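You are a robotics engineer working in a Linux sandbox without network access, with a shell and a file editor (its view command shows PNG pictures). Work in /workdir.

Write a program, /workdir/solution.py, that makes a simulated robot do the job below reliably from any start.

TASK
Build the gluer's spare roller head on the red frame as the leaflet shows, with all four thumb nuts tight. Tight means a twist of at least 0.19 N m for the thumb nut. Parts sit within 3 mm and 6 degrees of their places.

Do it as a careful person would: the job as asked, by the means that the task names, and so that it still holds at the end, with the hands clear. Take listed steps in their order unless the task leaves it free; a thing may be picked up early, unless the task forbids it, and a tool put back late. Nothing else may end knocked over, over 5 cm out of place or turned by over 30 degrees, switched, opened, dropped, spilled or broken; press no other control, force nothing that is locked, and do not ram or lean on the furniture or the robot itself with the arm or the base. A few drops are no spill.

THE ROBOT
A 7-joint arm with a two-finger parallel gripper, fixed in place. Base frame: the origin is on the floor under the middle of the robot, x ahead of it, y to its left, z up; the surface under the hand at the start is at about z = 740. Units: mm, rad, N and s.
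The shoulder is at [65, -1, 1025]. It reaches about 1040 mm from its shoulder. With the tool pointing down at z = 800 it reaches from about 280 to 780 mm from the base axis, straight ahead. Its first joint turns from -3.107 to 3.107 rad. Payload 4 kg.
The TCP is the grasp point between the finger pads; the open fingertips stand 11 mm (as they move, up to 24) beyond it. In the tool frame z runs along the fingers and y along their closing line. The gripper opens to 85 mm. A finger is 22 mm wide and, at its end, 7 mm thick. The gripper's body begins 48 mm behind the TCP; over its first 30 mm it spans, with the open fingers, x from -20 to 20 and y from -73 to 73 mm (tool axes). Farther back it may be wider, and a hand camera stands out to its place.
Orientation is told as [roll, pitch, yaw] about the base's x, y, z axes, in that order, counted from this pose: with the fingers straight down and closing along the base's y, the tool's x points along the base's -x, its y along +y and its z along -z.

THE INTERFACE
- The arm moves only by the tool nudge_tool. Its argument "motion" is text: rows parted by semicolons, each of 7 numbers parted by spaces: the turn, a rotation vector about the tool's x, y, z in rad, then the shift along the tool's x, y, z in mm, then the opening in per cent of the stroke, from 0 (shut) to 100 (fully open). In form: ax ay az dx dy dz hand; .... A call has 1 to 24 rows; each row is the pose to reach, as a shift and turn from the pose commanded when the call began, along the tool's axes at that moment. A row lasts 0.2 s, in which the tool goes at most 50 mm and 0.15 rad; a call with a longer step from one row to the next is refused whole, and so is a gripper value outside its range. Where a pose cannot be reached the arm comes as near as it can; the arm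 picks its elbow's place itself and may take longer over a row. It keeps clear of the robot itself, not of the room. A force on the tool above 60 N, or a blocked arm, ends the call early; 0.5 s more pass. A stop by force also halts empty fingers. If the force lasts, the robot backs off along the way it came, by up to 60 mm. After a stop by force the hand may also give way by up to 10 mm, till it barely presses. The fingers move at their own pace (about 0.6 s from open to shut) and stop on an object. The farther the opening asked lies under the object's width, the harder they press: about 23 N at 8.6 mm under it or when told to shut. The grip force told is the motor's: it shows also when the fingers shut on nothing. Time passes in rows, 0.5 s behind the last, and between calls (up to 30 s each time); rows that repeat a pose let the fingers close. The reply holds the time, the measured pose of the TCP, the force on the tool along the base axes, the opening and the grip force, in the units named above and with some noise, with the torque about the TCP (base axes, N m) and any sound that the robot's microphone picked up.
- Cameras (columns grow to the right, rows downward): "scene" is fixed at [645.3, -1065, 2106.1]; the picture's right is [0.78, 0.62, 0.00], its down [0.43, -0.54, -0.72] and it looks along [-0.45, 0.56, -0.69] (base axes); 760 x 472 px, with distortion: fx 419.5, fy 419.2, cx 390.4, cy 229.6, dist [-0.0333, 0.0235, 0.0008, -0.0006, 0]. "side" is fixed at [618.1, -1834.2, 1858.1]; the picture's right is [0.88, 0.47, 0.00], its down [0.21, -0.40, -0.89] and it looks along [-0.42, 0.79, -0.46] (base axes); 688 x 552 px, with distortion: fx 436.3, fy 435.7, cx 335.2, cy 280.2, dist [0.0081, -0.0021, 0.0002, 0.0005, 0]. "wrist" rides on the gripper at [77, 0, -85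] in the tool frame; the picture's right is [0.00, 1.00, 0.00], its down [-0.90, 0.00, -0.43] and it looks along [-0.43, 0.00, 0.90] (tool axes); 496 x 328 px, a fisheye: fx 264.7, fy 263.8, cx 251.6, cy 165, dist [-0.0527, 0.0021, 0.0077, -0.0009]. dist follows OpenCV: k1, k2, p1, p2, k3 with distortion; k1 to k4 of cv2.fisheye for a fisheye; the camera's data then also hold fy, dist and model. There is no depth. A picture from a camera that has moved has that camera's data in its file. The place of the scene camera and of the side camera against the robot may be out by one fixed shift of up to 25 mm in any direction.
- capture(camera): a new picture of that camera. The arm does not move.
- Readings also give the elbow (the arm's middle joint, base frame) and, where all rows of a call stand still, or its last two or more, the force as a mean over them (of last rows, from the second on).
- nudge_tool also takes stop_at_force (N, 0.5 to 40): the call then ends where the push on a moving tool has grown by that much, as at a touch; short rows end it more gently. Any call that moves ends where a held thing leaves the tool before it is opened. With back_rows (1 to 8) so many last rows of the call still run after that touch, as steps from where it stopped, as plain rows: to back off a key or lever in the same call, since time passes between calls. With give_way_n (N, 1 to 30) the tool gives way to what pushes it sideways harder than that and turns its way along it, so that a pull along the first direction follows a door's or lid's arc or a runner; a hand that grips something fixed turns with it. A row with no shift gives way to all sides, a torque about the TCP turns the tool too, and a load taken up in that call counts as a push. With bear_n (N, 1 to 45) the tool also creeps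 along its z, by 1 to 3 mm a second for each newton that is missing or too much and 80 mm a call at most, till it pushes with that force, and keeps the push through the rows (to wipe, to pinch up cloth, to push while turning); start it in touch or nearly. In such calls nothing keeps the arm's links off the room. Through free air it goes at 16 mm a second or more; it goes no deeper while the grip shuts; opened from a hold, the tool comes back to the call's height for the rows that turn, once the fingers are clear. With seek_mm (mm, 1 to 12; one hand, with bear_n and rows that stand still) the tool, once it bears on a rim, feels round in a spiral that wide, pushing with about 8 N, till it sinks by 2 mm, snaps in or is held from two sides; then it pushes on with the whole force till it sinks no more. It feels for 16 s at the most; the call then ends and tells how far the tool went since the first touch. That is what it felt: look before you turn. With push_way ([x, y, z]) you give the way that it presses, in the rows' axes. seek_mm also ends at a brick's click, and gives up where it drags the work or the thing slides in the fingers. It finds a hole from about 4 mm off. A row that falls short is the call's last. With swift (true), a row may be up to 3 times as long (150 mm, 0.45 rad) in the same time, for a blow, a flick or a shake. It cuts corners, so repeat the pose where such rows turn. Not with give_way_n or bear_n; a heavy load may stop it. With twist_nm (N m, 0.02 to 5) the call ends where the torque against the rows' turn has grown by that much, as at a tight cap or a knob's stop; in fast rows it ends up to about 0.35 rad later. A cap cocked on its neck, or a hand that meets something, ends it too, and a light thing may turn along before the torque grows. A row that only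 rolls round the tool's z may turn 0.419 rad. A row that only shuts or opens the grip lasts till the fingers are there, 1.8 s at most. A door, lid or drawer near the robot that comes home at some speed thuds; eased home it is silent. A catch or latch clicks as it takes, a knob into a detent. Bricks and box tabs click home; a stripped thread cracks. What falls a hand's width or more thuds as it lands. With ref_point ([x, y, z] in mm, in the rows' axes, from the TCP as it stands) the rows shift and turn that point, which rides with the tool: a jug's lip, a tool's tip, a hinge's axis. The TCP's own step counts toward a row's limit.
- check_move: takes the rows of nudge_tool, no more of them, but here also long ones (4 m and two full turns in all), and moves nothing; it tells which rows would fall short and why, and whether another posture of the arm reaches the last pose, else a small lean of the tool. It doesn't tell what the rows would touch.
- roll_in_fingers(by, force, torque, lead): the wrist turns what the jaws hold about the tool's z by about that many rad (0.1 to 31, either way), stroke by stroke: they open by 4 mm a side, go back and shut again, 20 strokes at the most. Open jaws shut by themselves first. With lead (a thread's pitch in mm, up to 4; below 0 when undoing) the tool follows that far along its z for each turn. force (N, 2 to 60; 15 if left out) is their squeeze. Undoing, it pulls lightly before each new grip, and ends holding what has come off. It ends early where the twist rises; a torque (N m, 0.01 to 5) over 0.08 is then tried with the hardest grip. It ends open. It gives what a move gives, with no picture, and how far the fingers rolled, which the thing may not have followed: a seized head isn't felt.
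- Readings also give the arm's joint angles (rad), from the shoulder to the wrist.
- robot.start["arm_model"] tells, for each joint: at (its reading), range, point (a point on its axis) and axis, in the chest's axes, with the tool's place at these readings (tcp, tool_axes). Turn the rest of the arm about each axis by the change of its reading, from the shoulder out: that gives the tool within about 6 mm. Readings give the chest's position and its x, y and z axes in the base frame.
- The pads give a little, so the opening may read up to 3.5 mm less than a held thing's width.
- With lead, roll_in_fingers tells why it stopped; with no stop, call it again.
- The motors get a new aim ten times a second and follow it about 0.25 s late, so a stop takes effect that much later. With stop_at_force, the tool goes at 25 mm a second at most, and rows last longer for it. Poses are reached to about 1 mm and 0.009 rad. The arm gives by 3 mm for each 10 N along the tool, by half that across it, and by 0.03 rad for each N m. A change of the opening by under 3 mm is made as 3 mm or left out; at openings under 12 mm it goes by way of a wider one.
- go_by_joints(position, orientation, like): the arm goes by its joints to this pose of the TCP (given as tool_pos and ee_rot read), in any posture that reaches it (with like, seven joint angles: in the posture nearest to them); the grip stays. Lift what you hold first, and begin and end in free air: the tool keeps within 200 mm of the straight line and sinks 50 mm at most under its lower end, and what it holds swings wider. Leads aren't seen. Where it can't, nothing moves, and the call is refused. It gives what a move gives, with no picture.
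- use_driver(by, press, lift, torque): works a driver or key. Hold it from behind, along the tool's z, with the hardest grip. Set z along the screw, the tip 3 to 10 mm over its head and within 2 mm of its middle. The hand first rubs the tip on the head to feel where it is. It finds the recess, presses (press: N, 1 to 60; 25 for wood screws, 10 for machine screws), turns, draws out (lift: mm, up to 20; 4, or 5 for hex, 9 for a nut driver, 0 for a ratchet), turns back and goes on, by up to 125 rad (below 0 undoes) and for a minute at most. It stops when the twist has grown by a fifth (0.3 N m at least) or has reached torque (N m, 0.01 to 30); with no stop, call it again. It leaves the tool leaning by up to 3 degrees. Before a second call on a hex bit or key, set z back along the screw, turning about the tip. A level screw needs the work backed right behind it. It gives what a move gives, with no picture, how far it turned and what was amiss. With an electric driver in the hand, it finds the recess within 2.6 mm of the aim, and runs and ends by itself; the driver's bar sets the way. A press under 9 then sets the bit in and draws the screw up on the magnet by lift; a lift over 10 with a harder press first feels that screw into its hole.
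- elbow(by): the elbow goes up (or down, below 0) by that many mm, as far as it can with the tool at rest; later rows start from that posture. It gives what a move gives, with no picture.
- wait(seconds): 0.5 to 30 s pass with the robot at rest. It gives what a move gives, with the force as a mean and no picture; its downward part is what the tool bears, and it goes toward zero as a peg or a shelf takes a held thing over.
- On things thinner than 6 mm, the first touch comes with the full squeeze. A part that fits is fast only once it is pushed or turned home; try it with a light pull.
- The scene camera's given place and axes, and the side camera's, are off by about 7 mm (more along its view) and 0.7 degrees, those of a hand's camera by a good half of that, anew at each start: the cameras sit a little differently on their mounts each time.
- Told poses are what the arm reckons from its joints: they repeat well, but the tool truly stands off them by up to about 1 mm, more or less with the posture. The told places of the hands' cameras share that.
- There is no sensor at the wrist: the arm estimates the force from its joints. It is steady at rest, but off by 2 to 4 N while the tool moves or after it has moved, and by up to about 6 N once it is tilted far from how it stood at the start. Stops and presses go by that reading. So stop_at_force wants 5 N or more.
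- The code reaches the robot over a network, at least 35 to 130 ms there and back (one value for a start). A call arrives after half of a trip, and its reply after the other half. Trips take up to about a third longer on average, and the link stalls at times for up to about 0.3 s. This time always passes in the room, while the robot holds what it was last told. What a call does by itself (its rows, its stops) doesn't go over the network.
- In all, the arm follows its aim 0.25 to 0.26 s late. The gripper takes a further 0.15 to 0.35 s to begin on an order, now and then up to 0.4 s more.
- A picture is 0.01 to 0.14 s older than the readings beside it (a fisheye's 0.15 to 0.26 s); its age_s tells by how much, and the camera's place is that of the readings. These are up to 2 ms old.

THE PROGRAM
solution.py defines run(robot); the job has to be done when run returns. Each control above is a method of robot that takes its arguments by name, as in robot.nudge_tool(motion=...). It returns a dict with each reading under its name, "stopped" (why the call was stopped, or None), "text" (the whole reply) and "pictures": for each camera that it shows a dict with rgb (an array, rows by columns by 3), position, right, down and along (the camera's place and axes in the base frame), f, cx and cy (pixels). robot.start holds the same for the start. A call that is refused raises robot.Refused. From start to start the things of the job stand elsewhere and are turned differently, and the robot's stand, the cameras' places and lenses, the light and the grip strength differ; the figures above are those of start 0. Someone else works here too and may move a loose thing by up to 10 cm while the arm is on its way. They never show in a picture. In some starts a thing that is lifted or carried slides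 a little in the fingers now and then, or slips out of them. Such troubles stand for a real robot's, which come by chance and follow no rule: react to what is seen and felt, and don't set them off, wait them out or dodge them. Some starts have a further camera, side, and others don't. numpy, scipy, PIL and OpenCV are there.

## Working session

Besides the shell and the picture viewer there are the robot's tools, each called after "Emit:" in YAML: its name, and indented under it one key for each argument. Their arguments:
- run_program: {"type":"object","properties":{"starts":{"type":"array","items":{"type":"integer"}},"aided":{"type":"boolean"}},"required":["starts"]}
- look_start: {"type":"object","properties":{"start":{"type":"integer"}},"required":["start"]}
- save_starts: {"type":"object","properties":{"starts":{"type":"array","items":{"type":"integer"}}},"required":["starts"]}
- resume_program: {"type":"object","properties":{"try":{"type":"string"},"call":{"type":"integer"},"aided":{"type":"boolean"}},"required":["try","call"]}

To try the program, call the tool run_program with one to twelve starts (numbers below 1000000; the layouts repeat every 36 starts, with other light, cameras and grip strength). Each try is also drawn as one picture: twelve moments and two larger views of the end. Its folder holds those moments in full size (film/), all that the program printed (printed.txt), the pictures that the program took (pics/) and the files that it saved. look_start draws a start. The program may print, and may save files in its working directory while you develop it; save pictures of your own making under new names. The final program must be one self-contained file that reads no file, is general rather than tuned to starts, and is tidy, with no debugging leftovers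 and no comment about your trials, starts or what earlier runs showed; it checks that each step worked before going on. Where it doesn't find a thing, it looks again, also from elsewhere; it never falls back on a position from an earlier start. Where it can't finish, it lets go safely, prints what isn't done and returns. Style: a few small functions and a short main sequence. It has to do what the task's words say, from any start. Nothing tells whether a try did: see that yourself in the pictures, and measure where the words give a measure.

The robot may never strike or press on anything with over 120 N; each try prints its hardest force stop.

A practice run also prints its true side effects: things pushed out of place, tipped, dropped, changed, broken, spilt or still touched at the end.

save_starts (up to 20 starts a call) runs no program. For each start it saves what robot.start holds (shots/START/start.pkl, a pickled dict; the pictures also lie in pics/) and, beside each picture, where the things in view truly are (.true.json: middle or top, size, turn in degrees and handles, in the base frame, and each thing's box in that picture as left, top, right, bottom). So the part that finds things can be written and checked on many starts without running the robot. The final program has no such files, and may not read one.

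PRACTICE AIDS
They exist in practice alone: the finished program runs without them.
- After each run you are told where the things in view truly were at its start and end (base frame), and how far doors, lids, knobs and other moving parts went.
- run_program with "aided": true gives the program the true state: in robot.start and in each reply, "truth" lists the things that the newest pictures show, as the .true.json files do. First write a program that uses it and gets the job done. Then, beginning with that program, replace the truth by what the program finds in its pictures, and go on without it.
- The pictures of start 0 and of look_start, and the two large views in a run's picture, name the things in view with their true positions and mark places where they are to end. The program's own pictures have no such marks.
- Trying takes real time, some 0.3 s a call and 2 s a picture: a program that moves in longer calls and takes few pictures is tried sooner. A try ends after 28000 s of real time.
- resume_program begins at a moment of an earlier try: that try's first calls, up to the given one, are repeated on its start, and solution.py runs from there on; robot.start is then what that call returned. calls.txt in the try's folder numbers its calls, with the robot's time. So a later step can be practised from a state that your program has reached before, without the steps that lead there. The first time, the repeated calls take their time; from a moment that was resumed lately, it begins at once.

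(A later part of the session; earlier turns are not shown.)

```bash
cd /workdir && cat src/3_bench.py src/4_arm.py
```

```text
# ---------------------------------------------------------------- the bench

CELL, EXTENT = 3, 1440  # the grid of the overhead maps


@dataclass(eq=False)
class Part:
    kind: Kind
    pose: np.ndarray
    seat: tuple = None  # set once it is built in

    @property
    def middle(self):
        return apply(self.pose, self.kind.shape.middle)


def blobs(mask, least):
    """The outlines of the patches in a map that are larger than `least` square mm."""
    outlines = cv2.findContours(mask.astype(np.uint8), cv2.RETR_EXTERNAL, cv2.CHAIN_APPROX_SIMPLE)[0]
    return [outline for outline in outlines if cv2.contourArea(outline) * CELL ** 2 > least]


def opened(mask, radius):
    return cv2.morphologyEx(mask.astype(np.uint8), cv2.MORPH_OPEN, disc(round(radius / CELL)))


def filled(like, outlines):
    mask = np.zeros(like.shape, np.uint8)
    for outline in outlines:
        cv2.fillConvexPoly(mask, np.int32(np.round(outline)), 1)
    return mask


class Bench:
    """What is known of the bench: the frame, the parts and the height of what they lie on."""

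    def __init__(self, centre):
        self.corner = np.round(centre[:2]) - EXTENT // 2
        steps = np.arange(EXTENT // CELL) * CELL + CELL // 2
        self.cells = np.dstack([*np.meshgrid(self.corner[0] + steps, self.corner[1] + steps), np.zeros((len(steps),) * 2)])
        self.frame, self.parts = None, []
        self.mistaken, self.failed = [], []  # parts that proved not to be there, tool poses that gave no grip
        self.area = np.ones(self.cells.shape[:2], np.uint8)  # where parts can lie
        self.ground = self.area * TABLE
        self.bare, self.boards = self.area < 0, []

    def things(self, but=None, near=None):
        """Shapes and poses of the frame and the parts (near a place)."""
        return [(FRAME.shape, self.frame)] * (self.frame is not None) + [
            (part.kind.shape, part.pose) for part in self.parts
            if part is not but and (near is None or norm(part.middle - near) < 60 + part.kind.shape.size.max() / 2)]

    def loose(self):
        return [(part.kind.shape, part.pose) for part in self.parts if part.seat is None]

    def shift_frame(self, frame):
        """Takes a new pose for the frame, and with it for the parts that are built in."""
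        for part in self.parts:
            if part.seat is not None:
                part.pose = frame @ inv(self.frame) @ part.pose
        self.frame = frame

    def overhead(self, views, colours, height, things):
        """For each cell at this height, the share of the views that show these colours there."""
        hits, seen = 0, 0.02
        for view in views:
            uv = view.project(self.cells + Z * height)
            weight = sample(view.clear_of(things), uv) * (200 / norm(self.cells + Z * height - view.eye, axis=2)) ** 2
            behind = view.eye + (self.cells + Z * height - view.eye) * (view.eye[2] - TABLE) / (view.eye[2] - height)
            weight *= sample(self.area, (behind[..., :2] - self.corner) / CELL)
            hits, seen = hits + weight * sample(view.mask(colours), uv), seen + weight
        return np.float32(hits / seen)

    def chart(self, views):
        """Maps the mat, the boards and tall things like the leaflet."""
        self.area[:] = 1
        mat = self.overhead(views, ('mat',), TABLE, self.things())
        wood = self.overhead(views, ('wood',), BOARD, self.things())
        top = filled(mat, [cv2.convexHull(np.vstack(blobs(opened(mat > 0.5, 6), 5000)))])
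        outlines = [cv2.boxPoints(cv2.minAreaRect(b)) for b in blobs(opened(wood > 0.5, 9) * top, 30000)]
        boards = filled(mat, outlines)
        self.boards = [np.c_[(outline + 0.5) * CELL + self.corner, np.full(4, BOARD)] for outline in outlines]
        strange = (cv2.blur(mat + wood, (5, 5)) < 0.3) * top * (1 - boards) * (1 - self.footprint(self.things(), 30))
        tall = filled(mat, [cv2.convexHull(b) for b in blobs(opened(strange, 45), 0)])
        tall |= cv2.dilate(tall, disc(24 // CELL)) * strange
        self.area = cv2.erode(top * (1 - tall), disc(2)) * (norm(self.cells[..., :2] - SHOULDER[:2], axis=2) < 990)
        self.ground = np.where(boards, BOARD, TABLE) + np.minimum(270, 2.5 * CELL * cv2.distanceTransform(tall, cv2.DIST_L2, 3))
        self.bare = np.where(boards, wood, mat) * self.area > 0.6

    def footprint(self, things, margin):
        outlines = [cv2.convexHull(np.float32((apply(T, shape.edges)[:, :2] - self.corner) / CELL)) for shape, T in things]
        return cv2.dilate(filled(self.area, outlines), disc(margin // CELL))

    def hints(self, kind, views, count):
        """The places with the most of a kind's colour that no known part explains."""
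        size = np.sort(kind.shape.size)
        share = self.overhead(views, kind.colours, BOARD + 0.6 * kind.shape.size[2], self.things())
        blur = 0.28 * np.sqrt(size[1] * size[2]) / CELL
        share = cv2.GaussianBlur(share, (0, 0), blur) - cv2.GaussianBlur(share, (0, 0), 2 * blur)
        peaks = (share == cv2.dilate(share, disc(4))) & (share > 0.04) & (self.area > 0)
        return self.cells[peaks][np.argsort(-share[peaks])[:count]] + Z * (BOARD + 10)

    def missing(self, kind):
        return len(kind.seats) - sum(part.kind is kind for part in self.parts)

    def nearest(self, views, place):
        """The four nearest views in which the frame and the fingers leave a place in sight."""
        views = [view for view in views if view.sees(place[None], self.things()[:1])[0]]
        return sorted(views, key=lambda view: norm(view.eye - place))[:4]

    def forget(self, views):
        """Drops the loose parts whose places the views show to be empty."""
        for part in [part for part in self.parts if part.seat is None]:
            near, others = self.nearest(views, part.middle), self.things(part, part.middle)
            if len(near) > 1:
                seen = judge(part.kind, fit(part.kind.shape, part.pose, near, others=others), near, others)
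                if seen.length > 100 and seen.edges < 0.25:
                    self.parts.remove(part)

    def discover(self, views):
        """Adds the missing parts that the views show: first the plain cases, then tipped and doubtful ones."""
        kinds = sorted(LEAFLET, key=lambda kind: -kind.shape.size.max())
        for tipped, kind in product((False, True), kinds):
            sightings = []
            for place in self.hints(kind, views, self.missing(kind) + 6) if self.missing(kind) else ():
                near, others = self.nearest(views, place), self.things(near=place)
                if len(near) > 1:
                    sightings += [self.likeliest(kind, candidates(kind, place, near, others, way), near, others)
                                  for way in {False, tipped}]
            sightings.sort(key=lambda sighting: -sighting.merit)
            if DEBUG: DEBUG('discover', kind, tipped, sightings)
            for sighting in sightings:
                part = Part(kind, sighting.pose)
                doubt = sum(old.kind is kind and norm(old.middle - part.middle) < 15 for old in self.mistaken)
                if self.missing(kind) and sighting.merit > (0.38 if tipped else 0.55) + 0.1 * doubt and self.has_room_for(part):
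                    self.parts.append(part)

    def likeliest(self, kind, poses, views, others):
        """The pose that the views bear out best, unless it lies sunk into the bench or floats over it."""
        floor = cv2.erode(np.float32(self.ground).clip(0, BOARD), disc(3))

        def worth(sighting):
            edges = apply(sighting.pose, kind.shape.edges)
            sunk = (lookup(floor, (edges[:, :2] - self.corner) / CELL) - edges[:, 2]).max()
            afloat = 0 if (abs(apply(inv(self.frame), edges.mean(0))[:2]) < (125, 90)).all() else -sunk - 20
            doubt = np.clip(max(sunk - 2, afloat), 0, 10) + (sighting.pose[2, 2] < -0.5)
            return sighting.worth - 0.025 * doubt * sighting.length
        return max((judge(kind, T, views, others) for T in poses), key=worth)

    def pinpoint(self, part, views):
        """Finds a part's pose anew from near views, and tells its merit."""
        kind, others = part.kind, self.things(part, part.middle)
        for _ in range(3):
            before = part.pose
            poses = [fit(kind.shape, before, views, others=others), *neighbours(kind, before, views, others)]
            poses += [T for way in (False, True) for T in candidates(kind, part.middle, views, others, way, 10)]
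            best = self.likeliest(kind, poses, views, others)
            part.pose = best.pose
            if best.edges < judge(kind, poses[0], views, others).edges + 0.02:
                break
        return best.merit

    def has_room_for(self, part):
        skin = apply(part.pose, part.kind.shape.skin[::11])
        return all(shape.contains(apply(inv(T), skin), 1).mean() < 0.12 for shape, T in self.things(part, part.middle))
DEBUG = None


# ---------------------------------------------------------------- the arm

UPPER_ARM, FOREARM, HAND = 420.8, 314.4, 309.5
LONGEST, SHORTEST = 729, 255  # from the shoulder to the wrist
DOWN = pose(turn=Y * np.pi)
OPEN = 85


def posture(tools):
    """For tool poses, with the elbow up: the wrist's distance from the shoulder, its bend and its roll."""
    across, along = tools[..., :3, 1], tools[..., :3, 2]
    wrist = tools[..., :3, 3] - HAND * along - SHOULDER
    length, level = norm(wrist, axis=-1), norm(wrist[..., :2], axis=-1)
    corner = np.arccos(((length ** 2 + FOREARM ** 2 - UPPER_ARM ** 2) / (2 * length * FOREARM)).clip(-1, 1))
    pitch = (np.arctan2(wrist[..., 2], level) - corner)[..., None]
    outward = wrist * (1, 1, 0) / level[..., None]
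    hinge = np.cross(np.cos(pitch) * outward + np.sin(pitch) * Z, along)
    bend = (hinge * np.cross(Z, outward)).sum(-1)
    return length, bend, np.arctan2((np.cross(hinge, across) * along).sum(-1), -(hinge * across).sum(-1))


def strain(tools):
    """How awkward tool poses are for the arm: infinite where it cannot take them."""
    length, bend, roll = posture(tools)
    lean = np.arccos((-tools[..., 2, 2]).clip(-1, 1))
    possible = (length < LONGEST) & (length > SHORTEST) & (bend > 0.06) & (abs(roll) < 2.92) & (lean < 1.25)
    return np.where(possible, lean ** 2 + 0.03 * abs(roll) + (length - 705).clip(0) / 100 + (0.3 - bend).clip(0), np.inf)


def bearings(tool):
    """A tool pose as the wrist's azimuth and radius, the TCP's height, two leans and a twist."""
    wrist = tool[:3, 3] - HAND * tool[:3, 2] - SHOULDER
    azimuth = np.arctan2(wrist[1], wrist[0])
    tool = pose(turn=-Z * azimuth) @ tool
    axis = np.cross(-Z, tool[:3, 2])
    lean = axis / (norm(axis) + 1e-12) * angle(-Z, tool[:3, 2])
    level, roll = pose(turn=-lean) @ tool, posture(pose(turn=Z * azimuth) @ tool)[2]
    twist = roll + wrap(np.arctan2(level[1, 0], level[0, 0]) - roll)
    return np.array([azimuth, norm(wrist[:2]), tool[2, 3], *lean[:2], twist])


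def orientation(azimuth, lean, twist):
    return pose(turn=Z * azimuth) @ pose(turn=(*lean, 0)) @ pose(turn=Z * (twist + np.pi)) @ DOWN


def tool_at(azimuth, radius, height, *turns):
    """The tool pose for such bearings, drawn in as far as the arm's reach requires."""
    tool = orientation(azimuth, turns[:2], turns[2])
    rise = height - HAND * tool[2, 2] - SHOULDER[2]
    radius = min(radius, np.sqrt((LONGEST + 1) ** 2 - rise ** 2))
    return put_at(tool, SHOULDER + (radius * np.cos(azimuth), radius * np.sin(azimuth), rise) + HAND * tool[:3, 2])


def between(a, b, share):
    step = inv(a) @ b
    return a @ pose(step[:3, 3] * share, turn_of(step) * share)


def paced(way, speed):
    """Poses one row apart along way(0..1), starting and ending gently."""
    steps = [inv(way(t)) @ way(t + 0.1) for t in np.arange(10) / 10]
    rows = 10 * max(max(norm(step[:3, 3]) / speed, norm(turn_of(step)) / 0.13) for step in steps)
    ramp = np.minimum(np.arange(1, np.ceil(rows) + 4), 3)
    pace = np.minimum(ramp, ramp[::-1]) if rows > 1 else np.ones(1)
    return [way(t) for t in np.cumsum(pace) / pace.sum()]


class Arm:
    def __init__(self, robot):
        self.robot, self.opening = robot, OPEN
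        self.mount, self.gains = np.eye(4), None
        self.read(robot.start)

    def read(self, reply):
        self.reply, self.width = reply, min(max(reply['gripper_width'], 0), OPEN)
        self.tool = pose(reply['tool_pos'], Rotation.from_euler('xyz', reply['ee_rot']).as_rotvec()) @ DOWN
        return reply

    def call(self, control, **arguments):
        try:
            return self.read(getattr(self.robot, control)(**arguments))
        except self.robot.Refused as refusal:
            raise Trouble(f'the robot refused a move ({refusal})') from None

    def follow(self, tools, **options):
        """Runs through the poses; tells whether it did so without being stopped."""
        for first in range(0, len(tools), 24):
            steps = inv(self.tool) @ np.array(tools[first:first + 24])
            rows = (np.r_[turn_of(step), step[:3, 3], self.opening / OPEN * 100] for step in steps)
            motion = '; '.join(' '.join(f'{value:.4f}' for value in row) for row in rows)
            if self.call('nudge_tool', motion=motion, **options)['stopped']:
                return False
        return True

    def glide(self, goal, speed=20, **options):
        """Goes straight to a pose, at `speed` mm a row."""
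        start = self.tool
        return self.follow(paced(lambda share: between(start, goal, share), speed), **options)

    def feel(self, goal, speed, force=7):
        """Goes straight to a pose unless something stops it; tells how far it fell short."""
        left = norm((self.tool - goal)[:3, 3])
        while not self.glide(goal, speed, stop_at_force=force):
            before, left = left, norm((self.tool - goal)[:3, 3])
            if left < 1.5 or left > before - 2:
                break
        return norm((self.tool - goal)[:3, 3])

    def settle(self, goal, tolerance=0.25):
        for _ in range(4):
            miss = inv(self.tool) @ goal
            if norm(miss[:3, 3]) < tolerance and norm(turn_of(miss)) < tolerance / 60:
                break
            self.glide(goal)

    def grip(self, opening):
        self.opening = min(opening, OPEN)
        self.follow([self.tool] * 4)

    def travel(self, goal, relief, opening=OPEN, load=None):
        """Goes up, across and down to a pose, clear of the relief; `load` is what it carries."""
        body = np.vstack([gripper(round(self.width)).skin[::5], gripper(round(opening)).skin[::5] if load is None else load])
        for _ in range(3 if load is None else 1):
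            a, b = bearings(self.tool), bearings(goal)
            b[0] = a[0] + wrap(b[0] - a[0])
            up, over = a.copy(), b.copy()
            for _ in range(2):
                level = max(step[2] + 20 - relief.gap(apply(tool_at(*step), body)) for step in np.linspace(up, over, 30))
                up[2], over[2] = max(up[2], level), max(over[2], level)
            rise, cross, sink = (paced(lambda share: tool_at(*(p + share * (q - p))), 40)
                                 for p, q in ((a, up), (up, over), (over, b)))
            if up[2] == a[2] or self.follow(rise):
                self.opening = opening if load is None else self.opening
                if self.follow(cross + sink) and norm((self.tool - goal)[:3, 3]) < 15:
                    return self.settle(goal, 1.5)
            if DEBUG: DEBUG('travel', self.reply['text'])
        raise Trouble('the arm did not get where it should')

    def photograph(self):
        self.follow([self.tool])
        picture = self.robot.capture(camera='wrist')['pictures']['wrist']
        if self.gains is None:
            self.gains = white_balance(picture)
        return View(picture, self.width, self.gains, self.mount)


class Relief:
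    """The height of the bench and the things on it, each grown sideways by a margin."""

    def __init__(self, bench, margin, but=None):
        self.corner = bench.corner
        heights = cv2.resize(np.float32(bench.ground), (EXTENT, EXTENT), interpolation=cv2.INTER_NEAREST)
        for shape, T in bench.things(but):
            skin = apply(T, shape.skin)
            np.maximum.at(heights, self.cells(skin), np.float32(skin[:, 2]))
        self.heights = cv2.dilate(heights, disc(margin) if margin < 6 else np.ones((2 * margin,) * 2, np.uint8))

    def cells(self, points):
        return tuple((points[:, 1::-1] - self.corner[::-1]).astype(int).clip(0, EXTENT - 1).T)

    def gap(self, points):
        """How far the points stay above it."""
        return (points[:, 2] - self.heights[self.cells(points)]).min()
```

```bash
cd /workdir && cat src/5_look.py src/6_plan.py
```

```text
# ---------------------------------------------------------------- looking

def vantages(bench, target, distance, slant, count, but=None, taken=()):
    """Tool poses from which the camera sees a point from different sides, about `slant` off the vertical."""
    relief, others = Relief(bench, 15), bench.things(but, target)
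    azimuth = np.arctan2(*(target - SHOULDER)[1::-1])
    leans = [(0, 0)] + [(r * np.cos(a), r * np.sin(a)) for r in (0.22, 0.45, 0.7, 0.95) for a in around(8)]
    sight = apply(CAMERA, (0, -0.1, 1)) - CAMERA[:3, 3]
    options = list(product(leans, np.linspace(-2.6, 2.6, 9), (1, 1.25, 1.6)))
    tools = np.array([pose(target) @ orientation(azimuth, lean, twist) @ pose(-CAMERA[:3, 3] - sight * distance * more)
                      for lean, twist, more in options])
    lines = tools[:, :3, :3] @ sight / norm(sight)
    costs = 0.4 * strain(tools) + abs(np.arccos(-lines[:, 2]) - slant) + [more for _, _, more in options]
    costs[posture(tools)[0] > LONGEST - 8] = np.inf
    chosen, used = [], [(target - view.eye) / norm(target - view.eye) for view in taken]
    while len(chosen) < count:
        apart = np.arccos((lines @ np.reshape(used, (-1, 3)).T).clip(-1, 1)).min(1, initial=0.75)
        best = np.argmin(costs - 1.6 * apart)
        if costs[best] == np.inf:
            break
        costs[best], eye = np.inf, apply(tools[best], CAMERA[:3, 3])
        spot = target + lattice((-8, 8), (-8, 8), (4,))
        if (relief.gap(apply(tools[best], gripper(OPEN).skin)) > 12
                and not any(shape.hides(apply(inv(T), eye), apply(inv(T), spot)).sum() > 1 for shape, T in others)):
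            chosen.append(tools[best])
            used.append(lines[best])
    return chosen


def look_at(arm, bench, target, distance, slant, count, but=None, taken=()):
    tools, views, relief = vantages(bench, target, distance, slant, count, but, taken), [], Relief(bench, 25)
    while tools:
        nearest = np.argmin([abs(bearings(tool)[5] - bearings(arm.tool)[5]) for tool in tools])
        arm.travel(tools.pop(nearest), relief)
        views.append(arm.photograph())
    return views


def overview(arm, azimuth):
    """A picture from high over the bench."""
    bench = Bench(arm.tool[:3, 3])
    bench.ground += 230
    arm.travel(tool_at(azimuth, 330, 1075, 0, -0.45, 0), Relief(bench, 1))
    return arm.photograph()


def spot_frame(bench, views):
    """The frame's pose where the views show the most red, or None."""
    red = cv2.GaussianBlur(bench.overhead(views, FRAME.colours, TABLE + 15, ()), (0, 0), 45 / CELL)
    if red.max() < 0.5:
        return None
    place = bench.cells.reshape(-1, 3)[red.argmax()] + Z * TABLE
    span = np.arange(-14, 15) * 3
    poses = search(FRAME, views, [pose(place, Z * yaw) for yaw in around(72)], lattice(span, span, (0,)), keep=4)
    fits = [fit(FRAME.shape, T, views, UPRIGHT, reaches=(6, 5, 4, 3)) for T in poses]
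    best = max((judge(FRAME, T, views) for T in fits), key=lambda sighting: sighting.worth)
    return pose((*best.pose[:2, 3], TABLE), Z * turn_of(best.pose)[2]) if best.fill > 0.7 else None


def tour(arm, bench, spread=0.7):
    """Views of the boards, aimed this share of the way from their middles to their corners."""
    boards = sorted(bench.boards, key=lambda corners: norm(corners.mean(0) - arm.tool[:3, 3]))
    targets = [spread * corner + (1 - spread) * corners.mean(0) for corners in boards for corner in corners]
    return [view for target in targets for view in look_at(arm, bench, target, 290, 0.1, 1)]


def look_at_frame(arm, bench):
    return look_at(arm, bench, bench.frame[:3, 3] + Z * 60, 260, 0.3, 4)


def survey(arm):
    """Finds the frame, calibrates the camera on it, charts the bench and finds the parts."""
    start = bearings(arm.tool)[0]
    for azimuth in sorted((0.5, -0.5, 1.5, -1.5, 2.4, -2.4), key=lambda a: abs(a - 0.4 * start)):
        views = [overview(arm, azimuth)]
        frame = spot_frame(Bench(views[0].eye), views)
        if frame is not None:
            break
    else:
        raise Trouble('the red frame is not to be seen')
    bench = Bench(frame[:3, 3])
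    bench.frame = frame
    azimuth = np.arctan2(*(frame[:3, 3] - SHOULDER)[1::-1])
    views += [overview(arm, azimuth + side) for side in (0.6, -0.6)]
    bench.chart(views)
    close = look_at_frame(arm, bench)
    bench.frame, arm.mount = calibrate(frame, views + close)
    bench.frame = max((judge(FRAME, bench.frame @ pose(turn=Z * half), close) for half in (0, np.pi)),
                      key=lambda sighting: sighting.worth).pose
    views += close + tour(arm, bench)
    bench.frame, arm.mount = calibrate(bench.frame, views)
    bench.chart(views)
    bench.discover(views)
    return bench


def look_again(arm, bench, kind, place):
    """Brings the list of loose parts up to date: about a place, and farther afield while one of this kind is missing."""
    views = []
    for spread in (None, 0.7, 1.2):
        if spread is None:
            views += look_at(arm, bench, np.r_[place[:2], BOARD], 280, 0.35, 3)
        else:
            views += look_at_frame(arm, bench) + tour(arm, bench, spread)
        bench.forget(views)
        bench.discover(views)
        if DEBUG: DEBUG('again', bench, views)
        if not bench.missing(kind):
            break


# ---------------------------------------------------------------- choosing grasps

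APPROACH = 25  # the last stretch to a grasp runs along the fingers


@dataclass(eq=False)
class Grasp:
    tool: np.ndarray  # in the part's axes
    pinch: Pinch
    cost: float


@dataclass(eq=False)
class Hold:
    """The gripper on a part, somewhere on the bench."""
    grasp: Grasp
    pose: np.ndarray
    opening: float  # with which the fingers come and go
    cost: float

    @property
    def tool(self):
        return self.pose @ self.grasp.tool


@lru_cache
def grasps(kind):
    found, skin = [], kind.shape.skin[::1 + len(kind.shape.skin) // 2000]
    swings = np.radians(np.arange(-50, 51, 10)) if kind.large else wrap(around(24))
    for pinch in kind.pinches:
        square = pose(pinch.middle, Z * np.pi / 2 * (1 - pinch.axis)) @ DOWN
        for flip, swing, depth, shift in product((0, np.pi), swings, pinch.depths, (0, 5, -5)):
            tool = square @ pose(turn=Z * flip) @ pose(turn=Y * swing) @ pose((shift, 0, depth - fingertip(pinch.width)))
            if not gripper(round(pinch.width + 3 * pinch.sense)).contains(apply(inv(tool), skin), 0.5).any():
                cost = pinch.cost + 0.15 * pinch.depths.index(depth) + 0.06 * abs(shift) + 0.3 * abs(np.sin(2 * swing))
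                found.append(Grasp(tool, pinch, cost))
    return found


@lru_cache
def aliases(kind):
    """The turns that leave a part looking the same."""
    middle, axes = pose(kind.shape.middle), np.eye(3)
    spins = [axes[0] * 0] if kind.round_about is None else around(24)[:, None] * axes[kind.round_about]
    halves = [axes[0] * 0] + [np.pi * axes[axis] for axis in kind.same_turned]
    return [middle @ pose(turn=spin) @ pose(turn=half) @ inv(middle) for spin, half in product(spins, halves)]


@lru_cache
def sweep(width, opening):
    """Points of the gripper as it comes in open and then shuts."""
    shut, wide = (np.vstack([skin[skin[:, 2] > -20], skin[::7]])
                  for skin in (gripper(round(w)).skin for w in (width, opening)))
    return np.vstack([shut, wide, wide[::3] - Z * APPROACH / 2, wide[::3] - Z * APPROACH])


class Stance:
    """A part at one place, and how the gripper can get at it there; `poses` are its variants with their costs."""

    def __init__(self, kind, poses, reliefs, plays=(14, 7), ceiling=TABLE + 60):
        self.grasps, self.reliefs, self.plays, self.holds = grasps(kind), reliefs, plays, {}
        self.poses = np.array([T @ alias for (T, _), alias in product(poses, aliases(kind))])
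        self.tools = self.poses @ np.array([grasp.tool for grasp in self.grasps])[:, None]
        self.costs = strain(self.tools) + np.repeat([cost for _, cost in poses], len(aliases(kind)))
        lifted = np.array([pose(Z * (ceiling - apply(T, kind.shape.edges)[:, 2].min())) for T in self.poses]) @ self.tools
        self.costs[np.isinf(strain(lifted) + strain(self.tools @ pose(-Z * APPROACH)))] = np.inf

    def hold(self, index):
        """The easiest hold with one of the grasps."""
        if index not in self.holds:
            grasp, costs = self.grasps[index], self.costs[index]
            best = Hold(grasp, None, OPEN, np.inf)
            for option, play in product(np.argsort(costs), self.plays):
                if costs[option] >= best.cost:
                    break
                opening, tool = min(grasp.pinch.width + play * grasp.pinch.sense, OPEN), self.tools[index, option]
                points = sweep(grasp.pinch.width, opening)
                if all(self.reliefs[0].gap(apply(tool, some)) > 1 for some in (points[::97], points)):
                    tight = sum(np.clip(3 - relief.gap(apply(tool, points)), 0, 4) for relief in self.reliefs[1:])
                    cost = costs[option] + 0.2 * self.plays.index(play) + 0.06 * tight
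                    best = min(best, Hold(grasp, self.poses[option], opening, cost), key=lambda hold: hold.cost)
            self.holds[index] = best
        return self.holds[index]


def transfer(start, end, limit=np.inf):
    """The cost and the two holds of the easiest way to carry a part from one stance to another."""
    bounds = start.costs.min(1) + end.costs.min(1) + [grasp.cost for grasp in start.grasps]
    best = (limit, None, None)
    for index in np.argsort(bounds):
        if bounds[index] >= best[0]:
            break
        if end.hold(index).cost < best[0]:
            cost = start.grasps[index].cost + start.hold(index).cost + end.hold(index).cost
            best = min(best, (cost, start.hold(index), end.hold(index)), key=lambda way: way[0])
    return best


def seated(kind, frame, seat, reliefs):
    """The stance at a seat, or as little above it as lets the gripper in."""
    rises = [THREAD] if kind is NUT else np.arange(0, kind.slide + 1, 2)
    stance = Stance(kind, [(frame @ pose(seat + Z * rise), 0.1 * rise) for rise in rises], reliefs, (8, 3.5), TABLE + STUD_TOP + 8)
    if kind is NUT:
        stance.costs[stance.tools[..., 2, 2] > -0.999] = np.inf
    return stance


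def lying(part, reliefs, failed):
    """The stance where a part lies. The light comb may be pinched askew: it swings true as the fingers shut."""
    kind, flange = part.kind, pose(part.kind.pinches[0].middle)

    def askew(axis, degrees):
        return [(part.pose @ flange @ pose(turn=axis * turn) @ inv(flange), 5 * abs(turn)) for turn in np.radians(degrees)]
    stance = Stance(kind, askew(X, range(-20, 21, 5) if kind is COMB else [0]), reliefs)
    if kind is COMB and not transfer(stance, stance)[1]:
        stance = Stance(kind, askew(Z, range(-70, 71, 5)), reliefs, (70,))
        stance.costs[[grasp.pinch is not kind.pinches[0] for grasp in stance.grasps]] = np.inf
    for tool in failed:
        apart = norm((stance.tools - tool)[..., :3, 3], axis=-1) / 6 + norm(np.cross(stance.tools[..., :3, 1], tool[:3, 1]), axis=-1) * 2
        stance.costs += np.exp(-apart)
    return stance


def resting(bench, part, tilt, away=0):
    """Poses for putting a part down on level, bare places, upright or on its side, at least `away` from where it is."""
    shape, room, poses = part.kind.shape, 0, []
    for level in (TABLE, BOARD):
        free = cv2.medianBlur(np.uint8(bench.bare), 5) * (bench.ground == level) * (1 - bench.footprint(bench.things(part), 6))
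        room += CELL * cv2.distanceTransform(free, cv2.DIST_L2, 5)
    distance = norm(bench.cells - part.middle * (1, 1, 0), axis=2)
    effort = abs(norm(bench.cells[..., :2] - SHOULDER[:2], axis=2) - 540) / 8 + distance / 40
    for yaw in around(1 if part.kind.round_about == 2 and not tilt else 24 if part.kind.large else 12):
        T = pose(turn=Z * yaw) @ pose(turn=Y * tilt) @ pose(-shape.middle)
        edges = apply(T, shape.edges)
        clear = cv2.erode(room, filled(np.zeros((73, 73)), [cv2.convexHull(np.float32(edges[:, :2] / CELL + 36))]))
        score = np.where((clear > 6) & (distance >= away), clear.clip(0, 45) - effort, -np.inf)
        for _ in range(3):
            cell = np.unravel_index(score.argmax(), score.shape)
            if score[cell] > -np.inf:
                poses.append((pose(bench.cells[cell] + Z * (bench.ground[cell] - edges[:, 2].min())) @ T, (45 - score[cell]) / 100))
                score[norm(bench.cells - bench.cells[cell], axis=2) < 80] = -np.inf
    return poses


def plan(bench, part, seat=None):
    """Two holds for carrying a part, and whether that takes it to its seat or only to a handier pose."""
    kind, reliefs = part.kind, [Relief(bench, margin, part) for margin in (0, 2, 4)]
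    start = lying(part, reliefs, bench.failed)
    end = seat and seated(kind, bench.frame, seat, reliefs)
    cost, *holds = transfer(start, end) if seat else (np.inf, None, None)
    best = (cost - 2, *holds, True)
    away = 0 if seat else 150
    upright = resting(bench, part, 0, away) if best[0] > 0 else []
    for T, cost in upright:
        stop = Stance(kind, [(T, cost)], reliefs)
        best = detour(best, start, stop, transfer(stop, end or stop)[0])
    if best[1] is None and upright and not kind.large:
        righted = Stance(kind, upright, reliefs)
        for T, cost in resting(bench, part, np.pi / 2, away):
            stop = Stance(kind, [(T, cost)], reliefs)
            best = detour(best, start, stop, transfer(stop, righted)[0])
    return best[1] and best[1:]


def detour(best, start, stop, onward):
    """The better of a plan and the way by a stop, from which it costs so much onward."""
    if onward < best[0]:
        cost, *holds = transfer(start, stop, best[0] - onward)
        if holds[0]:
            return (cost + onward, *holds, False)
    return best
```

```bash
cd /workdir && cat src/7_work.py; cat dev/harness.py; cat dev/build.sh
```

```text
# ---------------------------------------------------------------- handling the parts

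IN_HAND = np.array([2, 0.8, 0.6, 0.04, 0.1, 0.03])  # how sure a held part's pose is, in the tool's axes
SLID = np.array([5, 0.8, 5, 0.04, 0.3, 0.03])
NEARBY = np.array([2, 2, 2, 0.003, 0.003, 0.02])
TWIST = 0.3  # N m, with a margin over the 0.19 that counts as tight


class Grip:
    """A part in the fingers, from taking it to letting it go."""

    def __init__(self, arm, bench, part, hold):
        self.arm, self.bench, self.part, self.pinch = arm, bench, part, hold.grasp.pinch
        self.name, self.held = part.kind.name, inv(hold.grasp.tool)  # the part's pose in the tool's axes
        self.in_sight = True

    def holds(self):
        width = self.pinch.width
        if self.pinch.sense < 0:  # spread fingers bend, so their opening tells nothing
            return self.arm.opening > width and self.in_sight
        return width - min(4, width / 2) < self.arm.width < width + 2.5

    def check(self):
        if not self.holds():
            raise Trouble(f'the {self.name} is not in the fingers')

    def take(self, hold):
        arm = self.arm
        arm.travel(hold.tool @ pose(-Z * APPROACH), Relief(self.bench, 25), hold.opening)
        arm.settle(hold.tool @ pose(-Z * APPROACH), 0.5)
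        short = arm.feel(hold.tool, 3)
        if short < 4:
            arm.settle(hold.tool @ pose(-Z * (short + 0.5) * (short > 1.5)), 0.5)
            self.held = pose((inv(arm.tool) @ hold.tool)[:3, 3] * (1, 0, 1)) @ self.held
            arm.grip(0 if self.pinch.sense > 0 else self.pinch.width + 6)
        if DEBUG: DEBUG('grip', short, arm.width, arm.reply['gripper_force'])
        if not self.holds():
            self.bench.failed.append(hold.tool)
            self.let_go(hold)
            raise Trouble(f'the fingers got no grip on the {self.name}')
        arm.feel(pose(Z * 30) @ arm.tool, 8, 30)
        self.check()

    def let_go(self, hold):
        self.part.pose = self.arm.tool @ self.held if self.holds() else self.part.pose
        self.arm.grip(hold.opening)
        self.arm.feel(self.arm.tool @ pose(-Z * APPROACH), 8, 15)

    def carry(self, tool):
        try:
            self.arm.travel(tool, Relief(self.bench, 25, self.part), load=apply(self.held, self.part.kind.shape.edges))
        finally:
            self.part.pose = self.arm.tool @ self.held
        self.check()

    def look(self):
        """Takes a picture and finds in it how the part sits in the fingers."""
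        view, kind = self.arm.photograph(), self.part.kind
        pads = view.tool @ pose(Z * (fingertip(self.pinch.width) - 5))
        poses = [pads @ pose(turn=Y * swing) @ inv(pads) @ view.tool @ self.held for swing in np.arange(-8, 9) * 0.08]
        shifts = lattice(np.arange(-14, 15), (0,), np.arange(-3, 13)) * 1.5 @ view.tool[:3, :3].T
        steady = judge(kind, fit(kind.shape, view.tool @ self.held, [view], IN_HAND, axes=view.tool), [view])
        slid = max((judge(kind, fit(kind.shape, T, [view], SLID, axes=view.tool), [view])
                    for T in [steady.pose, *search(kind, [view], poses, shifts)]), key=lambda sighting: sighting.worth)
        best = slid if slid.worth > steady.worth + 0.05 * steady.length else steady
        self.part.pose, self.in_sight = best.pose, best.edges > 0.35
        if DEBUG: DEBUG('hand', self.part, view, self.held, steady, slid)
        self.check()
        self.held = inv(view.tool) @ self.part.pose
        return view

    def tool_for(self, T):
        """The tool pose that brings the part to a pose, if the arm can take it."""
        tool = T @ inv(self.held)
        if strain(tool) == np.inf or Relief(self.bench, 0, self.part).gap(apply(tool, sweep(self.pinch.width, self.pinch.width))) < -2:
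            raise Trouble(f'the {self.name} has shifted too far in the fingers')
        return tool

    def put_down(self, hold):
        self.carry(pose(Z * 25) @ hold.tool)
        self.look()
        self.arm.feel(self.tool_for(hold.pose), 2, 6)
        self.let_go(hold)

    def put_back(self, hold):
        """Sets the part down where it was taken or, failing that, where it is."""
        try:
            self.carry(pose(Z * 40) @ hold.tool)
        finally:
            if self.holds():
                self.arm.feel(pose(Z * (hold.tool - self.arm.tool)[2, 3]) @ self.arm.tool, 2, 6)
                self.let_go(hold)

    def insert(self, hold, seat):
        """Brings the part over its guides, aims it by sight and lowers it."""
        arm, bench, kind = self.arm, self.bench, self.part.kind
        place = inv(bench.frame) @ hold.pose
        rise = apply(place, kind.shape.middle)[2] - kind.shape.middle[2] - seat[2]
        high, low = STUD_TOP + 6 - apply(place, kind.shape.edges)[:, 2].min(), max(kind.entry + 4 - seat[2] - rise, 3)

        def tool(height):
            return bench.frame @ pose(Z * height) @ place @ inv(self.held)
        self.carry(tool(high))
        for height in (high, low, low, low):
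            arm.feel(tool(height), 10, 10)
            for _ in range(3):
                arm.settle(tool(height), 0.4)
                view = self.look()
                frame = fit(FRAME.shape, bench.frame, [view], NEARBY, bench.things()[1:])
                if DEBUG: DEBUG('frame', bench, frame, view)
                bench.shift_frame(frame)
                self.tool_for(bench.frame @ place)
                if height > low or norm((arm.tool - tool(height))[:3, 3]) < 2:
                    break
            arm.settle(tool(height))
            if height == low and self.lower(tool(0), low):
                return
        raise Trouble(f'the {self.name} does not go into its place')

    def lower(self, goal, height):
        """Lowers the part, slowly where its guides take it and at the end, and feels for the way if it catches."""
        arm, inside = self.arm, max(height - 10, 0)
        for level, speed in ((inside, 1), (min(inside, 4), 4), (0, 1)):
            if (arm.tool - goal)[2, 3] > level + 0.5 and arm.feel(pose(Z * level) @ goal, speed, 6) > 2:
                break
        if DEBUG: DEBUG('lowered', (arm.tool - goal)[2, 3], height)
        self.check()
        if (arm.tool - goal)[2, 3] > 2.5:
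            arm.follow([arm.tool] * 2, bear_n=10, seek_mm=3, push_way=[float(v) for v in -arm.tool[2, :3]])
            if DEBUG: DEBUG('seek', (arm.tool - goal)[:3, 3] @ self.bench.frame[:3, :3], (arm.reply['stopped'] or '')[:70])
            self.check()
        return (arm.tool - goal)[2, 3] < 3


def tighten(arm, bench, seat):
    """Screws down the nut that sits on a stud between the fingers."""
    arm.grip(NUT.pinches[0].width + 10)
    yaw = np.arctan2(arm.tool[1, 1], arm.tool[0, 1]) - np.pi / 2
    arm.settle(pose(apply(bench.frame, seat + Z * (THREAD + 6 + fingertip(24))), Z * yaw) @ DOWN)
    for _ in range(5):
        reply = arm.call('roll_in_fingers', by=31, force=15, torque=TWIST, lead=1.0)
        if DEBUG: DEBUG('roll', reply['text'].split('fingers rolled')[-1], arm.tool[2, 3] - TABLE - seat[2] - fingertip(24), reply['joint angles'][6])
        if reply['stopped']:
            return 'torque asked for' in reply['stopped']
    return False


def sits_at(bench, part, seat, views):
    """Whether the views show a part at a seat."""
    kind, others, T = part.kind, bench.things(part), bench.frame @ pose(seat)
    fits = [fit(kind.shape, guess, views, (6, 6, 6, 0.2, 0.2, 0.2), others, (6, 4, 3, 2, 1.5, 1.5))
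            for guess in (T, pose(Z * 5) @ T, part.pose)]
    best = max((judge(kind, guess, views, others) for guess in fits), key=lambda sighting: sighting.worth)
    misses = [inv(T @ alias) @ best.pose for alias in aliases(kind)]
    tilt = min(norm(turn_of(miss) * (np.arange(3) != kind.round_about)) for miss in misses)
    shift = norm(apply(best.pose, kind.shape.middle) - apply(T, kind.shape.middle))
    part.pose = best.pose
    if DEBUG: DEBUG('check', bench, part, views, T, shift, tilt, best)
    return best.edges > 0.3 and shift < 2.4 and tilt < 0.09


def inspect(arm, bench, part):
    """Finds a loose part's pose from close by."""
    views, before = [], Part(part.kind, part.pose)
    for least in (0.5, 0.38):
        views += look_at(arm, bench, part.middle, 230 if part.kind.large else 175, 0.5, 3, part, views)
        merit = bench.pinpoint(part, views)
        if DEBUG: DEBUG('inspect', part, merit, views)
        if merit > least:
            return
        if merit < 0.2:
            break
    bench.parts.remove(part)
    bench.mistaken.append(before)
    part.pose = before.pose
    raise Trouble(f'the {part.kind.name} is not where it was')


def move(arm, bench, part, seat=None):
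    """One go at a loose part: builds it in, or puts it down where it is easier to take or out of the way."""
    inspect(arm, bench, part)
    way = plan(bench, part, seat)
    if not way:
        return False
    start, end, final = way
    if DEBUG: DEBUG('plan', part, start, end, final)
    grip = Grip(arm, bench, part, start)
    try:
        grip.take(start)
        if not final:
            grip.put_down(end)
            return True
        grip.insert(end, seat)
    except Trouble:
        if grip.holds():
            grip.put_back(start)
        raise
    done = True
    if part.kind is NUT:
        done = tighten(arm, bench, seat)
        end.opening = max(end.opening, arm.width)
    grip.let_go(end)
    middle = apply(bench.frame, seat + part.kind.shape.middle)
    if sits_at(bench, part, seat, look_at(arm, bench, middle, 200, 0.4, 2, part)) and done:
        part.pose, part.seat = bench.frame @ pose(seat), seat
    return True


def gap_between(one, other):
    a, b = (apply(part.pose, part.kind.shape.edges[::5]) for part in (one, other))
    return norm(a[:, None] - b, axis=2).min()


def build_in(arm, bench, kind, seat):
    """Keeps at one seat until a part sits in it."""
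    place, trouble = bench.frame[:3, 3], f'no {kind.name} is to be seen'
    for attempt in range(10):
        loose = [part for part in bench.parts if part.seat is None]
        ours = sorted((part for part in loose if part.kind is kind), key=lambda part: norm(part.middle - apply(bench.frame, seat)))
        if not ours:
            look_again(arm, bench, kind, place)
            continue
        part = ours[0]
        try:
            if not any(move(arm, bench, part, seat) for part in ours):
                trouble = f'there is no way to take hold of the {kind.name}'
                gaps = {other: gap_between(part, other) for other in loose if other is not part}
                if not any(move(arm, bench, other) for other in sorted(gaps, key=gaps.get) if gaps[other] < 45):
                    break
        except Trouble as error:
            if DEBUG: DEBUG('TROUBLE', str(error))
            trouble, place = error, part.middle
            look_again(arm, bench, kind, place)
        if any(part.seat == seat and part.kind is kind for part in bench.parts):
            return
    raise Trouble(trouble)


# ---------------------------------------------------------------- the frame

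REACH = 688  # from the shoulder, for a tool that points straight down


def farthest(frame, seats):
    return norm((apply(frame, seats) - SHOULDER)[:, :2], axis=1).max()


def slide_frame(arm, bench, goal, height, yaw, width):
    """Pinches one of the frame's towers at this height, slides the frame to a pose and finds it anew."""
    grips = [pose(place, Z * (yaw + half)) @ DOWN for place in towers(height + fingertip(width)) for half in (0, np.pi)]
    grip = min(grips, key=lambda grip: strain(pose(Z * 45) @ bench.frame @ grip) + strain(goal @ grip))
    arm.travel(pose(Z * 45) @ bench.frame @ grip, Relief(bench, 25), width + 12)
    if arm.feel(bench.frame @ grip, 4) < 3:
        arm.grip(0)
        if abs(arm.width - width) < 3:
            arm.glide(goal @ grip, 4, stop_at_force=40)
            if DEBUG: DEBUG('slid', arm.reply['wrist_force'], arm.reply['stopped'], arm.width)
            moved = arm.tool @ inv(grip)
            bench.shift_frame(pose((*moved[:2, 3], TABLE), Z * turn_of(moved)[2]))
        arm.grip(width + 12)
    arm.feel(pose(Z * 45) @ arm.tool, 8, 15)
    views = look_at_frame(arm, bench)
    guesses = [bench.frame @ grip @ pose(turn=Z * turn) @ inv(grip) for turn in np.arange(-3, 4) * 0.06]
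    fits = [fit(FRAME.shape, T, views, UPRIGHT, bench.things()[1:], (10, 8, 6, 4, 3, 2, 1.5)) for T in guesses]
    bench.shift_frame(max((judge(FRAME, T, views, bench.things()[1:]) for T in fits), key=lambda seen: seen.worth).pose)
    if DEBUG: DEBUG('frame now', (bench.frame - goal)[:3, 3], np.degrees(turn_of(inv(goal) @ bench.frame)[2]), farthest(bench.frame, NUT.seats))


def nearer(bench, seats):
    """A pose for the frame that has the seats within reach, and free mat on the way there."""
    taken = (bench.ground > TABLE) + 3.0 * bench.footprint(bench.loose(), 6) + 0.3 * (bench.area == 0)

    def effort(goal):
        corners = np.vstack([apply(T, lattice((-117, 117), (-82, 82), (0,))) for T in (bench.frame, goal)])
        swept = filled(taken, [cv2.convexHull(np.float32((corners[:, :2] - bench.corner) / CELL - 0.5))])
        return norm((goal - bench.frame)[:3, 3]) + (swept * taken).sum()
    goals = [pose(shift) @ bench.frame for shift in lattice(*[np.arange(-150, 151, 6)] * 2, (0,))]
    return min((goal for goal in goals if 10 < REACH - farthest(goal, seats) < 22), key=effort)


def bring_within_reach(arm, bench, seats):
    for _ in range(3):
        if farthest(bench.frame, seats) > REACH:
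            bench.bare |= bench.footprint(bench.things()[:1], 6) > 0
            slide_frame(arm, bench, nearer(bench, seats), 122, 0, 70)


def put_frame_back(arm, bench, home):
    for _ in range(3):
        away = inv(home) @ bench.frame
        if norm(away[:3, 3]) < 30 and norm(turn_of(away)) < 0.3:
            return
        slide_frame(arm, bench, home, 144.5, np.pi / 2, 18)
    raise Trouble('the frame is not back in its place')


def run(robot):
    arm, steps = Arm(robot), [(kind, seat) for kind in LEAFLET for seat in kind.seats]
    try:
        bench = survey(arm)
        if DEBUG: DEBUG('state', bench)
        home = bench.frame
        while steps:
            if steps[0][0] in (TROUGH, SHORT):
                bring_within_reach(arm, bench, TROUGH.seats if steps[0][0] is TROUGH else NUT.seats)
            build_in(arm, bench, *steps[0])
            del steps[0]
        put_frame_back(arm, bench, home)
        print('The roller head is built and its four nuts are tight.')
    except Trouble as trouble:
        print(f'Stopped: {trouble}. Not built in:', ', '.join(kind.name for kind, _ in steps) or 'nothing')


# ======== development harness
import resource as _rs, pickle as _pk, time as _tm
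_LOG = dict(pics=[], notes=[])
_photo = Arm.photograph
def _photograph(self):
    v = _photo(self)
    p = {k: v.lens[k] for k in v.lens if k not in ('rgb',)}
    p['png'] = cv2.imencode('.png', v.lens['rgb'])[1]; p['width'] = self.width; p['time'] = self.reply['time']
    p['tool'] = self.tool.copy(); v.index = len(_LOG['pics']); _LOG['pics'].append(p); _LOG['mount'] = self.mount; _LOG['gains'] = self.gains
    return v
Arm.photograph = _photograph
def note(*a):
    _LOG['notes'].append((len(_LOG['pics']),) + a)
def say(*a):
    with open('log.txt', 'a') as f: print('p%d' % len(_LOG['pics']), *a, file=f)
def _d(A, B, k=None):
    D = inv(A) @ B; m = k.shape.middle if k else np.zeros(3)
    return np.round(np.r_[apply(D, m) - m, np.degrees(turn_of(D))], 1)
def _desc(h):
    g = h.grasp.tool
    return f"w{h.grasp.pinch.width:.0f} o{h.opening:.0f} lean{np.degrees(angle(h.tool[:3,2],-Z)):.0f} c{h.cost:.1f}"
def DEBUG(tag, *a):
    if tag == 'discover': return
    if tag == 'inspect':
        p, m, V = a; note(tag, p.kind.name, p.pose.copy(), [v.index for v in V])
        return say('==', p.kind.name, np.round(p.middle), 'tilt %.0f merit %.2f' % (np.degrees(angle(p.pose[:3, 2], Z)), m), 't', _LOG['pics'][-1]['time'])
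    if tag == 'plan':
        p, s, e, final = a
        return say(tag, _desc(s), '>', _desc(e), 'at', np.round(e.pose[:3, 3]), 'tip', np.round(apply(s.grasp.tool, (0, 0, fingertip(s.grasp.pinch.width)))), final)
    if tag == 'ready':
        p, v = a; return note(tag, p.kind.name, p.pose.copy(), [v.index])
    if tag == 'hand':
        p, v, held, st, sl = a; note(tag, p.kind.name, p.pose.copy(), [v.index]); note('held', v.index, held.copy())
        c = apply(held, p.kind.shape.middle)
        def d(s):
            D = inv(v.tool) @ s.pose @ inv(held); return str(np.round(np.r_[apply(D, c) - c, np.degrees(turn_of(D))], 1)) + ' e%.2f' % s.edges
        return say(tag, d(st), *(['SLID', d(sl)] if p.pose is sl.pose else []))
    if tag == 'frame':
        b, F, v = a; note(tag, 'frame', F.copy(), [v.index]); s = judge(FRAME, F, [v], b.things()[1:])
        return say(tag, _d(b.frame, F), 'e%.2f l%.0f' % (s.edges, s.length))
    if tag == 'check':
        b, p, V, T, shift, tilt, s = a; note(tag, p.kind.name, p.pose.copy(), [v.index for v in V]); note('state', state(b)); save()
        return say(tag, 'shift %.1f tilt %.1f' % (shift, np.degrees(tilt)), np.round((p.middle - apply(T, p.kind.shape.middle)) @ T[:3, :3], 1), 'e%.2f l%.0f' % (s.edges, s.length))
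    if tag in ('state', 'again'):
        note('state', state(a[0])); note('maps', a[0].corner, np.uint8(a[0].ground - 740), a[0].bare, a[0].area, a[0].boards, [v.index for v in a[1]] if len(a) > 1 else None)
        return say(tag, 'missing', [k.name for k in LEAFLET if a[0].missing(k)], _rs.getrusage(0).ru_maxrss // 1024, 'MB', round(_tm.process_time()), 'cpu')
    if tag == 'TROUBLE': print('p%d' % len(_LOG['pics']), a[0][:60])
    say(tag, *[np.round(x, 2) if isinstance(x, (float, np.ndarray)) else ' / '.join(l for l in x.split('\n') if not l.startswith(('time', 'ee_rot', 'joint', 'elbow', 'chest'))) if isinstance(x, str) else x for x in a])
def save():
    _pk.dump(_LOG, open('log.pkl', 'wb'))
def state(bench):
    return bench.frame.copy(), [(p.kind.name, p.pose.copy(), p.seat) for p in bench.parts]
np.set_printoptions(suppress=True, linewidth=200)
_run = run
def run(robot):
    try: _run(robot)
    finally: save(); say('end', _rs.getrusage(0).ru_maxrss // 1024, 'MB', round(_tm.process_time()), 'cpu')
#!/bin/bash
cd /workdir; cat src/[1-9]*.py dev/harness.py dev/$1.py > solution.py; python -m py_compile solution.py
```

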